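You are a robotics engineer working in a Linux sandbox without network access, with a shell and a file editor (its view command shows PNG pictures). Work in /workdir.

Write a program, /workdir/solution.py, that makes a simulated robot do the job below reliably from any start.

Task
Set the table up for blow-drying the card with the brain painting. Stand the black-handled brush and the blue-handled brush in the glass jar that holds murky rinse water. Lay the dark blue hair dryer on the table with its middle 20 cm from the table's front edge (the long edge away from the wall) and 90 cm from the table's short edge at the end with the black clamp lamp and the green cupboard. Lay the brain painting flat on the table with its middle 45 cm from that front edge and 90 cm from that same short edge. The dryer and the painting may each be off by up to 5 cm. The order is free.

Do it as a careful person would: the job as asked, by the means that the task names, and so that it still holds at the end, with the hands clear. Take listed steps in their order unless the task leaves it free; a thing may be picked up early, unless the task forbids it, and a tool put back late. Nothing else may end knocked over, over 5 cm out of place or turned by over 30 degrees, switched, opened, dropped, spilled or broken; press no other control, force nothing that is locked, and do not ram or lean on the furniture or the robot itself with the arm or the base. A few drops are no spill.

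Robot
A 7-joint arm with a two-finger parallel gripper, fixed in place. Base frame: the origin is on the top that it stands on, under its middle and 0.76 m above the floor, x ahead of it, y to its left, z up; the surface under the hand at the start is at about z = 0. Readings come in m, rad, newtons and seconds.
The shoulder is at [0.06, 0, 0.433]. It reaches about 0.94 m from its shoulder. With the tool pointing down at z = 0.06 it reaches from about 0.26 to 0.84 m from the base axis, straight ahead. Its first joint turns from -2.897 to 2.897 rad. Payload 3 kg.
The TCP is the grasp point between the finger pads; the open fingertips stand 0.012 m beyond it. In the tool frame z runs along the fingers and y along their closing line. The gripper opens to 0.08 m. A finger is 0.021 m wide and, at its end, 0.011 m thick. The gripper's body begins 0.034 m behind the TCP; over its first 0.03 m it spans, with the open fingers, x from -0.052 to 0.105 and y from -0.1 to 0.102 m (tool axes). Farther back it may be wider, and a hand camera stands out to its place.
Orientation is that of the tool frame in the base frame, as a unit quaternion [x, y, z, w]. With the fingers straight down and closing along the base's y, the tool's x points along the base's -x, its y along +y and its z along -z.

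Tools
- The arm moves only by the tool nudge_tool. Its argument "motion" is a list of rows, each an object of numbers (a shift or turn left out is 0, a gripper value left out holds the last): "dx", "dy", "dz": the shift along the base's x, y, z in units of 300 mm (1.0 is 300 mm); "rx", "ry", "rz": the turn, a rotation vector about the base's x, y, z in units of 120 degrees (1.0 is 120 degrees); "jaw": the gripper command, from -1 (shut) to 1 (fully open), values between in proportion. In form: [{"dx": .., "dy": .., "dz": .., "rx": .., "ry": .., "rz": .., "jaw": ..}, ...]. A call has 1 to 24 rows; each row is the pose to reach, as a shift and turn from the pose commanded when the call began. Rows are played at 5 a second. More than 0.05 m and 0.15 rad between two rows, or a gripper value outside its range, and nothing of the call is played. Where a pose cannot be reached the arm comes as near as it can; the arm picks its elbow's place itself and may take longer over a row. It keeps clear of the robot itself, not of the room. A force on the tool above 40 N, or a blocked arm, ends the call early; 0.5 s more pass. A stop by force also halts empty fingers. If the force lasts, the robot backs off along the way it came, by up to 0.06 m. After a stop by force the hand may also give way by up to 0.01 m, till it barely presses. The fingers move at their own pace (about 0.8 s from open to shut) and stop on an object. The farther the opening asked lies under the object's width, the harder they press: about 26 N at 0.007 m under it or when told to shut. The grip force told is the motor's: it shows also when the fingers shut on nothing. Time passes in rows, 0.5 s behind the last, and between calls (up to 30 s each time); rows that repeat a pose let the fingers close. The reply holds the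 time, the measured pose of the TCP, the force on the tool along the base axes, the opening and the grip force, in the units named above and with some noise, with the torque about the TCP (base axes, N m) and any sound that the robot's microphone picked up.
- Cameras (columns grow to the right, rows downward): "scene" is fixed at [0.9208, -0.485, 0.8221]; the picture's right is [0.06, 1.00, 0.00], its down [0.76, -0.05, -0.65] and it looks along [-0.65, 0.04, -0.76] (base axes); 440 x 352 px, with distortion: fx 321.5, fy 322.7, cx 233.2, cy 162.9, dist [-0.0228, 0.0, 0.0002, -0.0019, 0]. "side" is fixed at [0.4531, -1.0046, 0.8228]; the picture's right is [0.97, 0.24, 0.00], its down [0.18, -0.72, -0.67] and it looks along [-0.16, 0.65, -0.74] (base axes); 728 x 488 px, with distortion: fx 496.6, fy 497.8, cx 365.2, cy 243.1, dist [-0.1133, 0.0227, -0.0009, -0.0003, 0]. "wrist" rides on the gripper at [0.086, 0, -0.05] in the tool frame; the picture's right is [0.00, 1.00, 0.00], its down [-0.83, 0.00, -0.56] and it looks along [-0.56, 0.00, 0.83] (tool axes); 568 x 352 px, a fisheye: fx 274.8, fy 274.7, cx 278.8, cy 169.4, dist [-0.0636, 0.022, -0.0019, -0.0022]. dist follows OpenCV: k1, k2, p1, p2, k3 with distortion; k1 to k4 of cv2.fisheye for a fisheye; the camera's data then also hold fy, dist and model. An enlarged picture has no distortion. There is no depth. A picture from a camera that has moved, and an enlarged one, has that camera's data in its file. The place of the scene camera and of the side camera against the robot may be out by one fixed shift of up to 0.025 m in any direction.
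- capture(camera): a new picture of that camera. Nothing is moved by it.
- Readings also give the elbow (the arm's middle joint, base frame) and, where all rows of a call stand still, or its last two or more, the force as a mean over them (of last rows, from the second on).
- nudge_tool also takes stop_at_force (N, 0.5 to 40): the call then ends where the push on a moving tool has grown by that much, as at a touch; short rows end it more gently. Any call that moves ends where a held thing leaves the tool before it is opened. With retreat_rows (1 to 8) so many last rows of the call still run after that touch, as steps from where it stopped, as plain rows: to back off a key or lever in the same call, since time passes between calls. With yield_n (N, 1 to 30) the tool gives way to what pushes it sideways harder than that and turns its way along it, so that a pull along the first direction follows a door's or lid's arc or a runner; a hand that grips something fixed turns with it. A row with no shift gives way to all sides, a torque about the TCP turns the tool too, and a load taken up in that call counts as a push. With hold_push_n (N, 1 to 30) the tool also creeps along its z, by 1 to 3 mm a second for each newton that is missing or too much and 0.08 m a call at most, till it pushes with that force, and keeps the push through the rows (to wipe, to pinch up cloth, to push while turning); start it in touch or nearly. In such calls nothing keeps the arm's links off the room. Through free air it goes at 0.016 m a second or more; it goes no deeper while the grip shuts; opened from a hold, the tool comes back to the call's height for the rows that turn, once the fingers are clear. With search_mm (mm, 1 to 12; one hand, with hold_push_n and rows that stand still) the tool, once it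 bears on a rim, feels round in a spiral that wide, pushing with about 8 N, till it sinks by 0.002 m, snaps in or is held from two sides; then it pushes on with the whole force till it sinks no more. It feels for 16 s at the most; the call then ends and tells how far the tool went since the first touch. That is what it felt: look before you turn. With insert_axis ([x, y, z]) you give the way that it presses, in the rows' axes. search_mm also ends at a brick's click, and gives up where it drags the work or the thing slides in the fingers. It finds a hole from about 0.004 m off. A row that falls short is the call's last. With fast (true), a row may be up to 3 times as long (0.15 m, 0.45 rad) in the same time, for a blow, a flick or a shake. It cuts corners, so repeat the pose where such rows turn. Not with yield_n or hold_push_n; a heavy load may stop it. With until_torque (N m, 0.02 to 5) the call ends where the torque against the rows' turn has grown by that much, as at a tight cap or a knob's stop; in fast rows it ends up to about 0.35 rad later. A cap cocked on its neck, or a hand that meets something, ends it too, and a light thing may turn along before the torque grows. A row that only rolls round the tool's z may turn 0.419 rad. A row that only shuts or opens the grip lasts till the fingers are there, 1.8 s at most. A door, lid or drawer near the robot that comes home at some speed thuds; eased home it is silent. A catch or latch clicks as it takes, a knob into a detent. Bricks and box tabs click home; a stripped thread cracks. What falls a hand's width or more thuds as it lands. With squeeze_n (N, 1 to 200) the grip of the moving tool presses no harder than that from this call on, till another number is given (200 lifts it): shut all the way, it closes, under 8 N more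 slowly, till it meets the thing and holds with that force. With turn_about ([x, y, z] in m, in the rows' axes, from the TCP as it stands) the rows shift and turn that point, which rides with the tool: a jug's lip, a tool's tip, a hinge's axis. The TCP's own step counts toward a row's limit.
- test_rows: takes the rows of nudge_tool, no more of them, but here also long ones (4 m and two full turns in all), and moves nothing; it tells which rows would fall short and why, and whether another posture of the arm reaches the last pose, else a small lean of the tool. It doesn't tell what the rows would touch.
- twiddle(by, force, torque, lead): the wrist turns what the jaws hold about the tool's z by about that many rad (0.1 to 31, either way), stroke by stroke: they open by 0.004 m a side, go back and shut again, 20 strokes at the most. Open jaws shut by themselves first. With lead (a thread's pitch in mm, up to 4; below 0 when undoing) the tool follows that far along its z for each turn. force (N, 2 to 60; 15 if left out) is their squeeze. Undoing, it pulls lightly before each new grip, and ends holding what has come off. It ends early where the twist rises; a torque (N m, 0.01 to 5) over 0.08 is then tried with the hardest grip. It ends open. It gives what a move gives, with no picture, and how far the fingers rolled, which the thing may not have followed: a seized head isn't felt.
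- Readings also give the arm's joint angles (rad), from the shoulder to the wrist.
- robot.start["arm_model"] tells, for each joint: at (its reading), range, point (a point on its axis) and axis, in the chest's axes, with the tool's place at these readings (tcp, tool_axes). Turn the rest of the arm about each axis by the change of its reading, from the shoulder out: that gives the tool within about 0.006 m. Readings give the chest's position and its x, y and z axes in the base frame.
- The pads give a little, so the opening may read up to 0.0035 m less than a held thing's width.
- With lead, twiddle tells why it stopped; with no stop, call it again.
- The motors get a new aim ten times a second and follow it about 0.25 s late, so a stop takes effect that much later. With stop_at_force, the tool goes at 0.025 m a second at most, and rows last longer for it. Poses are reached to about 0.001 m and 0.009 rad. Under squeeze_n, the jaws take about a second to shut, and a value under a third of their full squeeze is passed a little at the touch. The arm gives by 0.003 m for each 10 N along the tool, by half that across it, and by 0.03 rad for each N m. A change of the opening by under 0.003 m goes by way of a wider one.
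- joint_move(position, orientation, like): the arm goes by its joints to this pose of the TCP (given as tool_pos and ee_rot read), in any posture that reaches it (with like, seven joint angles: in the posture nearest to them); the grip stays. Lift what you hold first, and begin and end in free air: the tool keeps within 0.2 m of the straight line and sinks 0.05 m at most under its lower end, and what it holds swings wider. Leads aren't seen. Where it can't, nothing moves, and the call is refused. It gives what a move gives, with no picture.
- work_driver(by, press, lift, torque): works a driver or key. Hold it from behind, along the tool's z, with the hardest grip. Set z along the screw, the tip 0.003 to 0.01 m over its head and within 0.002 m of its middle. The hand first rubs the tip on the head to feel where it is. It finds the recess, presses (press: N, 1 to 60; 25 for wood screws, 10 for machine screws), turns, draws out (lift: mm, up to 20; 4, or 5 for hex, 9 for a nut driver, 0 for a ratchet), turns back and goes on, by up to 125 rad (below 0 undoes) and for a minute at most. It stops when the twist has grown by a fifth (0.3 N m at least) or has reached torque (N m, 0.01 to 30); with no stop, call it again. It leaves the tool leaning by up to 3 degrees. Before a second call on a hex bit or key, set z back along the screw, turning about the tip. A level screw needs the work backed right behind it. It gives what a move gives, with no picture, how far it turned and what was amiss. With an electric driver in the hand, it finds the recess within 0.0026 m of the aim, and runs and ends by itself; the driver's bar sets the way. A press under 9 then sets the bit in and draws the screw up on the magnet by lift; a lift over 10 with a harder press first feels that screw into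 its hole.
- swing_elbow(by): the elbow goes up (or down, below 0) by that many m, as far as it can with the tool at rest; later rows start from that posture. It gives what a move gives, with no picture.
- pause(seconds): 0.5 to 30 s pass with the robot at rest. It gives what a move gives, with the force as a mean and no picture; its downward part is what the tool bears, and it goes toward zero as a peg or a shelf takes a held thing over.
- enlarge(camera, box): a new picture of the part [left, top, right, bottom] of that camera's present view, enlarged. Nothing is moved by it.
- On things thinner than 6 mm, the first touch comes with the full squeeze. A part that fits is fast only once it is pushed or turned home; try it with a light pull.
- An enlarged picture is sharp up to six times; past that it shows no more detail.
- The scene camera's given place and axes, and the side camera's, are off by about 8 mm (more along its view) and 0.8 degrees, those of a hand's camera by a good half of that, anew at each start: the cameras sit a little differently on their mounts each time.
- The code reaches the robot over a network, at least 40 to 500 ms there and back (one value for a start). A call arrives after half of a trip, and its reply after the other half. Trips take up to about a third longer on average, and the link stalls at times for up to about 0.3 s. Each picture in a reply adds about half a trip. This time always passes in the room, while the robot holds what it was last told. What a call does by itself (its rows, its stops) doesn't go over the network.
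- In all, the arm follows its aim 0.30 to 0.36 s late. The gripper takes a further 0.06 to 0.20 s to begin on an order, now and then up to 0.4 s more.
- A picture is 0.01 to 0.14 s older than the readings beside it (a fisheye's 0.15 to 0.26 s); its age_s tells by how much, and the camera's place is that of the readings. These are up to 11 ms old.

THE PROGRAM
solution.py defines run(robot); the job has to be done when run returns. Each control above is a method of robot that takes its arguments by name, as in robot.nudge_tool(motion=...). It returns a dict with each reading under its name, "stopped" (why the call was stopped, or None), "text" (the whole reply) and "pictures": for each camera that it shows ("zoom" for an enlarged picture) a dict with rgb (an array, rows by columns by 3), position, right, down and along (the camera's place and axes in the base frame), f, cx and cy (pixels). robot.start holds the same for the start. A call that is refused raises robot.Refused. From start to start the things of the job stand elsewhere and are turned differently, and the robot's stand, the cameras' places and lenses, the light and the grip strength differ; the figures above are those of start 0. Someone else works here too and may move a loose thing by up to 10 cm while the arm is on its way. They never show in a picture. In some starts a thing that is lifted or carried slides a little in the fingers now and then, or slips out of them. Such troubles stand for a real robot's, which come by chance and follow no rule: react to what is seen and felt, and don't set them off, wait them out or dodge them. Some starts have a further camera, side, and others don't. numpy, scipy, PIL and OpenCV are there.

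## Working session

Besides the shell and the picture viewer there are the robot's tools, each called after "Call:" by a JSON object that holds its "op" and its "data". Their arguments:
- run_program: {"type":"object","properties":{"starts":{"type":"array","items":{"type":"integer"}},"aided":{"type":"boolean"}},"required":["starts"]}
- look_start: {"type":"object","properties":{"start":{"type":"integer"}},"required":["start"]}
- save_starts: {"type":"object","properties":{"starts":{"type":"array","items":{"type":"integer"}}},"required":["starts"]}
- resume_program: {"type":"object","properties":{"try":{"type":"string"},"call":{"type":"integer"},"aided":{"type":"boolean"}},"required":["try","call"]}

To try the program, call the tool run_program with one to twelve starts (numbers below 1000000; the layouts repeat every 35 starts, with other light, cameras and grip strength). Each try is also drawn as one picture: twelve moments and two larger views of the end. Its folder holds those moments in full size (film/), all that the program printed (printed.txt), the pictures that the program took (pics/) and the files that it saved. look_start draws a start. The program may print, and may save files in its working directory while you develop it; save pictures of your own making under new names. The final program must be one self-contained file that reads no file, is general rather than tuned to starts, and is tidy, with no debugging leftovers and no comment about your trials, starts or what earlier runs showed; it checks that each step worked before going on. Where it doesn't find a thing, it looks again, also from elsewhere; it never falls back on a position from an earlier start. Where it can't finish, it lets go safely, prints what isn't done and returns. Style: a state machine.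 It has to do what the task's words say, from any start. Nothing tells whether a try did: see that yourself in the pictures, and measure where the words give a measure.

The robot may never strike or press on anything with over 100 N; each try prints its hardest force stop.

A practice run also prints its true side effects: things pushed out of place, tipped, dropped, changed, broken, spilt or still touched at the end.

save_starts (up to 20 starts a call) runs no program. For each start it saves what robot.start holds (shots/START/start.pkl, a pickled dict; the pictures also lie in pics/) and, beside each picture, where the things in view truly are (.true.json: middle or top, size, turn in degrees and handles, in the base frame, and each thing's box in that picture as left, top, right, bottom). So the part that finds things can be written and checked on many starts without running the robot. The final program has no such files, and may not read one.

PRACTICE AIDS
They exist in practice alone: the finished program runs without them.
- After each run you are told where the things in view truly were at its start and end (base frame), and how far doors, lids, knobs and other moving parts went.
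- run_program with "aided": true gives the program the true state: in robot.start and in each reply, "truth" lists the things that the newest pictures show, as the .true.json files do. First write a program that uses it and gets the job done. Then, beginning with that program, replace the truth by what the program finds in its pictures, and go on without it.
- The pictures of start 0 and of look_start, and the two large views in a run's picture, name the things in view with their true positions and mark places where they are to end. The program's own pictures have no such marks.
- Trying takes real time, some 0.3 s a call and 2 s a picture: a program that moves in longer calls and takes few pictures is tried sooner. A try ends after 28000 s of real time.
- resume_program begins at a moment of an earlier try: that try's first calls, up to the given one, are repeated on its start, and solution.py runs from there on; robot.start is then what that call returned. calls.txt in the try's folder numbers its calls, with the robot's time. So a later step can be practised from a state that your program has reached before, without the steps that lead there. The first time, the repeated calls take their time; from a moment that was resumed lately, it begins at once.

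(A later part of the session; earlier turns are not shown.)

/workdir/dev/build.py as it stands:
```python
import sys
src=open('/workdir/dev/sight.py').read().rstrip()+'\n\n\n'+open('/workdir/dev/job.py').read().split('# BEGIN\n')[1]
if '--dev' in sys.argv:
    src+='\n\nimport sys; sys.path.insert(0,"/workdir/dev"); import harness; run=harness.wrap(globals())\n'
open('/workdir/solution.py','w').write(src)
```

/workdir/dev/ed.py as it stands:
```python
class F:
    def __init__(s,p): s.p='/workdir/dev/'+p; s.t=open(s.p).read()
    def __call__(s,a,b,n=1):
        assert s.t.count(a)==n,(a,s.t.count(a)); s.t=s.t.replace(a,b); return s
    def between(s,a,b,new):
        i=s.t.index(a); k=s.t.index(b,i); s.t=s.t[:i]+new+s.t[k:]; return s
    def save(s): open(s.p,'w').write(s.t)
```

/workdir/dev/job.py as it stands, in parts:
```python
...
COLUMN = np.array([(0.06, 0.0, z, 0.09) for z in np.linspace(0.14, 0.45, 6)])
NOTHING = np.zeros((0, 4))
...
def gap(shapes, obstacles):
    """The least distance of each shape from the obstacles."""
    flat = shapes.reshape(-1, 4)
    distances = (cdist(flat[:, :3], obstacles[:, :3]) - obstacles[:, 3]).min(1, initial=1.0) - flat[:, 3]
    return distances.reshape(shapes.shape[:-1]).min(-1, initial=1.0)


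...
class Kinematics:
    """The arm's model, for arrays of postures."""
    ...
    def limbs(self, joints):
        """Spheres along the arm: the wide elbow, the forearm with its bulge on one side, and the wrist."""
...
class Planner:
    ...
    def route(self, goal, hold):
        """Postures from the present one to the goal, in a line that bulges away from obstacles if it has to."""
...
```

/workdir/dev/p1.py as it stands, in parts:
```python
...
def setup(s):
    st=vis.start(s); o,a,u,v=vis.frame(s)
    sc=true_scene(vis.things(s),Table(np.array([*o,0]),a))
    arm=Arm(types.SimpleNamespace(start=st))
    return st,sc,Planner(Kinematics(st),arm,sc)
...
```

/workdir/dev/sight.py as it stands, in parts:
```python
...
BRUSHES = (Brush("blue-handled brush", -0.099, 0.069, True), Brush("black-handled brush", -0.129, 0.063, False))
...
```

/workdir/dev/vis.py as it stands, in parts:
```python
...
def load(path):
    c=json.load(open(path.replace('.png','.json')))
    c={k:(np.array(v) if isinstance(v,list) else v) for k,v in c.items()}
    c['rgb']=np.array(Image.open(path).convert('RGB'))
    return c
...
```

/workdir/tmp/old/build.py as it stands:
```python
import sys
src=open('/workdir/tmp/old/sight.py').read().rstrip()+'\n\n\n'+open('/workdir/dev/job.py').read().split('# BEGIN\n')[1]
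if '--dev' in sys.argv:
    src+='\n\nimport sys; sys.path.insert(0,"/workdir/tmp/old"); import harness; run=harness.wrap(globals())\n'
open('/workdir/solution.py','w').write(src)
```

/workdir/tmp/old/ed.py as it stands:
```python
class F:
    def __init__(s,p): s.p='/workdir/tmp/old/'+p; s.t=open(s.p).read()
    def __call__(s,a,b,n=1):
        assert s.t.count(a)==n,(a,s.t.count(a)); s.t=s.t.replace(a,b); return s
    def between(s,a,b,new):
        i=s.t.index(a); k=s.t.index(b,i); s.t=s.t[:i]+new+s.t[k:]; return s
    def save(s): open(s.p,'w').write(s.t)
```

View /workdir/tmp/a.png

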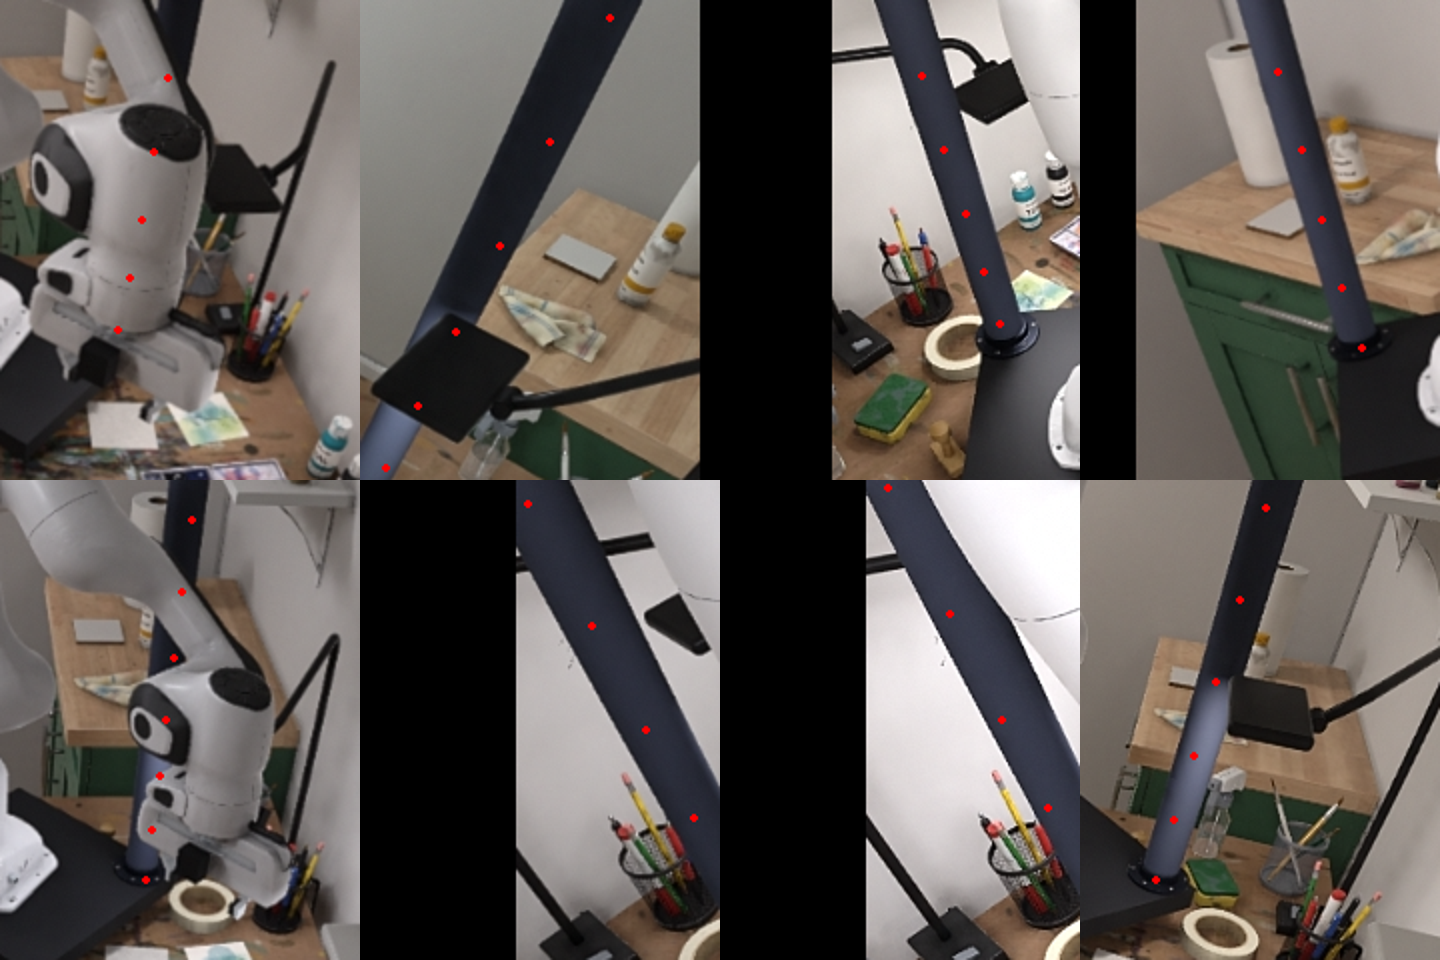

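```bash
cd /workdir/dev && python3 - <<'EOF'
from ed import F
F('job.py')('''COLUMN = np.array([(0.06, 0.0, z, 0.09) for z in np.linspace(0.14, 0.45, 6)])
''','''COLUMN = np.array([(0.06, 0.0, z, 0.09) for z in np.linspace(0.14, 0.45, 6)])
MAST = np.array([(-0.17, 0.175, z, 0.025) for z in np.linspace(0.12, 0.92, 17)])
''')('''"""The robot's plate and column, and the lamps and things along the wall."""
        rows = [COLUMN, *(''','''"""The robot's plate, column and mast, and the lamps and things along the wall."""
        rows = [COLUMN, MAST, *(''').save()
EOF
cat > q11.py <<'EOF'
import pickle
from p1 import *
import job
np.set_printoptions(precision=3,suppress=True,linewidth=200)
d=pickle.load(open('../runs/051_start436/rec.pkl','rb'))
_,sc,P=setup(16); K=P.kinematics=Kinematics(d['start']); del sc.lying[BRUSHES[0]]
A=np.array([-1.77,-1.45,1.16,2.98,0.98,1.46,-1.86]); M=job.MAST.copy()
for mast in (NOTHING,M):
    job.MAST=mast
    for goal in ([0.48,0.11,-0.12,2.95,-0.83,0.21,-0.4],[-0.35,0.17,0.69,2.91,-1.05,0.32,-0.22]):
        P.arm.joints=A; goal=np.array(goal)
        try: way=P.route(goal,None)
        except Failure as f: print(len(mast),f); continue
        pts=[A,*way,goal]; line=np.vstack([np.linspace(a,b,9) for a,b in zip(pts,pts[1:])])
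        print(len(mast),len(way),'mast gap',gap(K.limbs(line),M).min())
# all recorded joint moves, along their lines
rows=pickle.load(open('../tmp/joints.pkl','rb')); out=[]
for name,l,J,tags,_,K in rows:
    line=np.linspace(J[:-1],J[1:],6,axis=1); g=gap(K.limbs(line.reshape(-1,7)),M).reshape(-1,6).min(1); k=g.argmin(); out.append((g[k],name,l,tags[k+1]))
for o in sorted(out,key=lambda o:o[0])[:8]: print('%.3f'%o[0],*o[1:])
EOF
python3 q11.py
```

```text
0 3 mast gap 0.06675148597812858
0 2 mast gap 0.06466912555215443
17 3 mast gap 0.06675148597812858
17 2 mast gap 0.06466912555215443
0.044 045_start2 2 (202, 'STAND_BRUSH', 'joint_move')
0.044 032_start72 2 (244, 'SURVEY', 'joint_move')
0.045 048_start422 2 (297, 'SURVEY', 'pause')
0.059 051_start436 16 (140, 'GRASP_DRYER', 'joint_move')
0.059 032_start90 20 (2, 'FIND_TABLE', 'joint_move')
0.060 042_start411 26 (24, 'FIND_TABLE', 'joint_move')
0.061 043_start406 21 (22, 'FIND_TABLE', 'joint_move')
0.064 043_start201 26 (24, 'FIND_TABLE', 'joint_move')
```

```bash
cd /workdir/dev && python3 - <<'EOF'
from ed import F
F('job.py')('''"""A cost for being near a joint's limit, stretched out or swung aside."""''','''"""A cost for being near a joint's limit, leaning back, stretched out or swung aside."""''')(
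'''        return 3 * (0.3 - room).clip(0).sum(1) + 2 * (0.8 - joints[:, 3]).clip(0) + 0.3 * np.abs(joints[:, 2])
''','''        return (3 * (0.3 - room).clip(0).sum(1) + 3 * (-0.8 - joints[:, 1]).clip(0) + 2 * (0.8 - joints[:, 3]).clip(0)
                + 0.3 * np.abs(joints[:, 2]))
''').save()
EOF
(python3 p1.py $(seq 0 17) > ../tmp/p1a.txt &  python3 p1.py $(seq 18 34) > ../tmp/p1b.txt; wait); cat ../tmp/p1a.txt ../tmp/p1b.txt | cut -c1-190 | grep -c card; grep -h "NO\|LEFT\|BAD" ../tmp/p1a.txt ../tmp/p1b.txt; grep -h "^16 \|^2 \|^19 \|^21 \|^26 " ../tmp/p1a.txt ../tmp/p1b.txt | cut -c1-200
cd .. && python3 dev/build.py && awk 'length>120' solution.py | wc -l && python3 -c "import solution" && md5sum solution.py && cp solution.py tmp/sol_v13.py && cp dev/job.py tmp/job_v13.py
```

```text
35
2 blue f1 t10 s0 e45 b97 l5 d18 r3; blac f1 t10 s0 e45 b97 l5 d18 r3; dry h-15 t63 lean0 up5; card q3=-0.0 5s
16 blue f0 t10 s0 e45 b112 l5 d18 r3; blac f1 t10 s0 e45 b112 l5 d18 r3; dry h15 t-4 lean15 up5; card q3=-0.0 6s
19 blue f0 t10 s0 e45 b125 l15 d18 r3; blac f1 t10 s0 e45 b110 l5 d18 r3; dry h-15 t151 lean14 up5; card q3=0.0 6s
21 RISE blue f1 t10 s0 e45 b127 l15 d18 r5; blac f0 t10 s0 e45 b127 l15 d18 r3; dry h-15 t73 lean0 up5; card q3=-0.0 5s
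26 blue f1 t10 s0 e45 b128 l15 d18 r3; RISE blac f0 t10 s0 e45 b128 l15 d18 r3; dry h-15 t32 lean15 up5; card q3=-0.0 5s
0
9358e3227b09e3e23ec2325e99c1a779  solution.py
```

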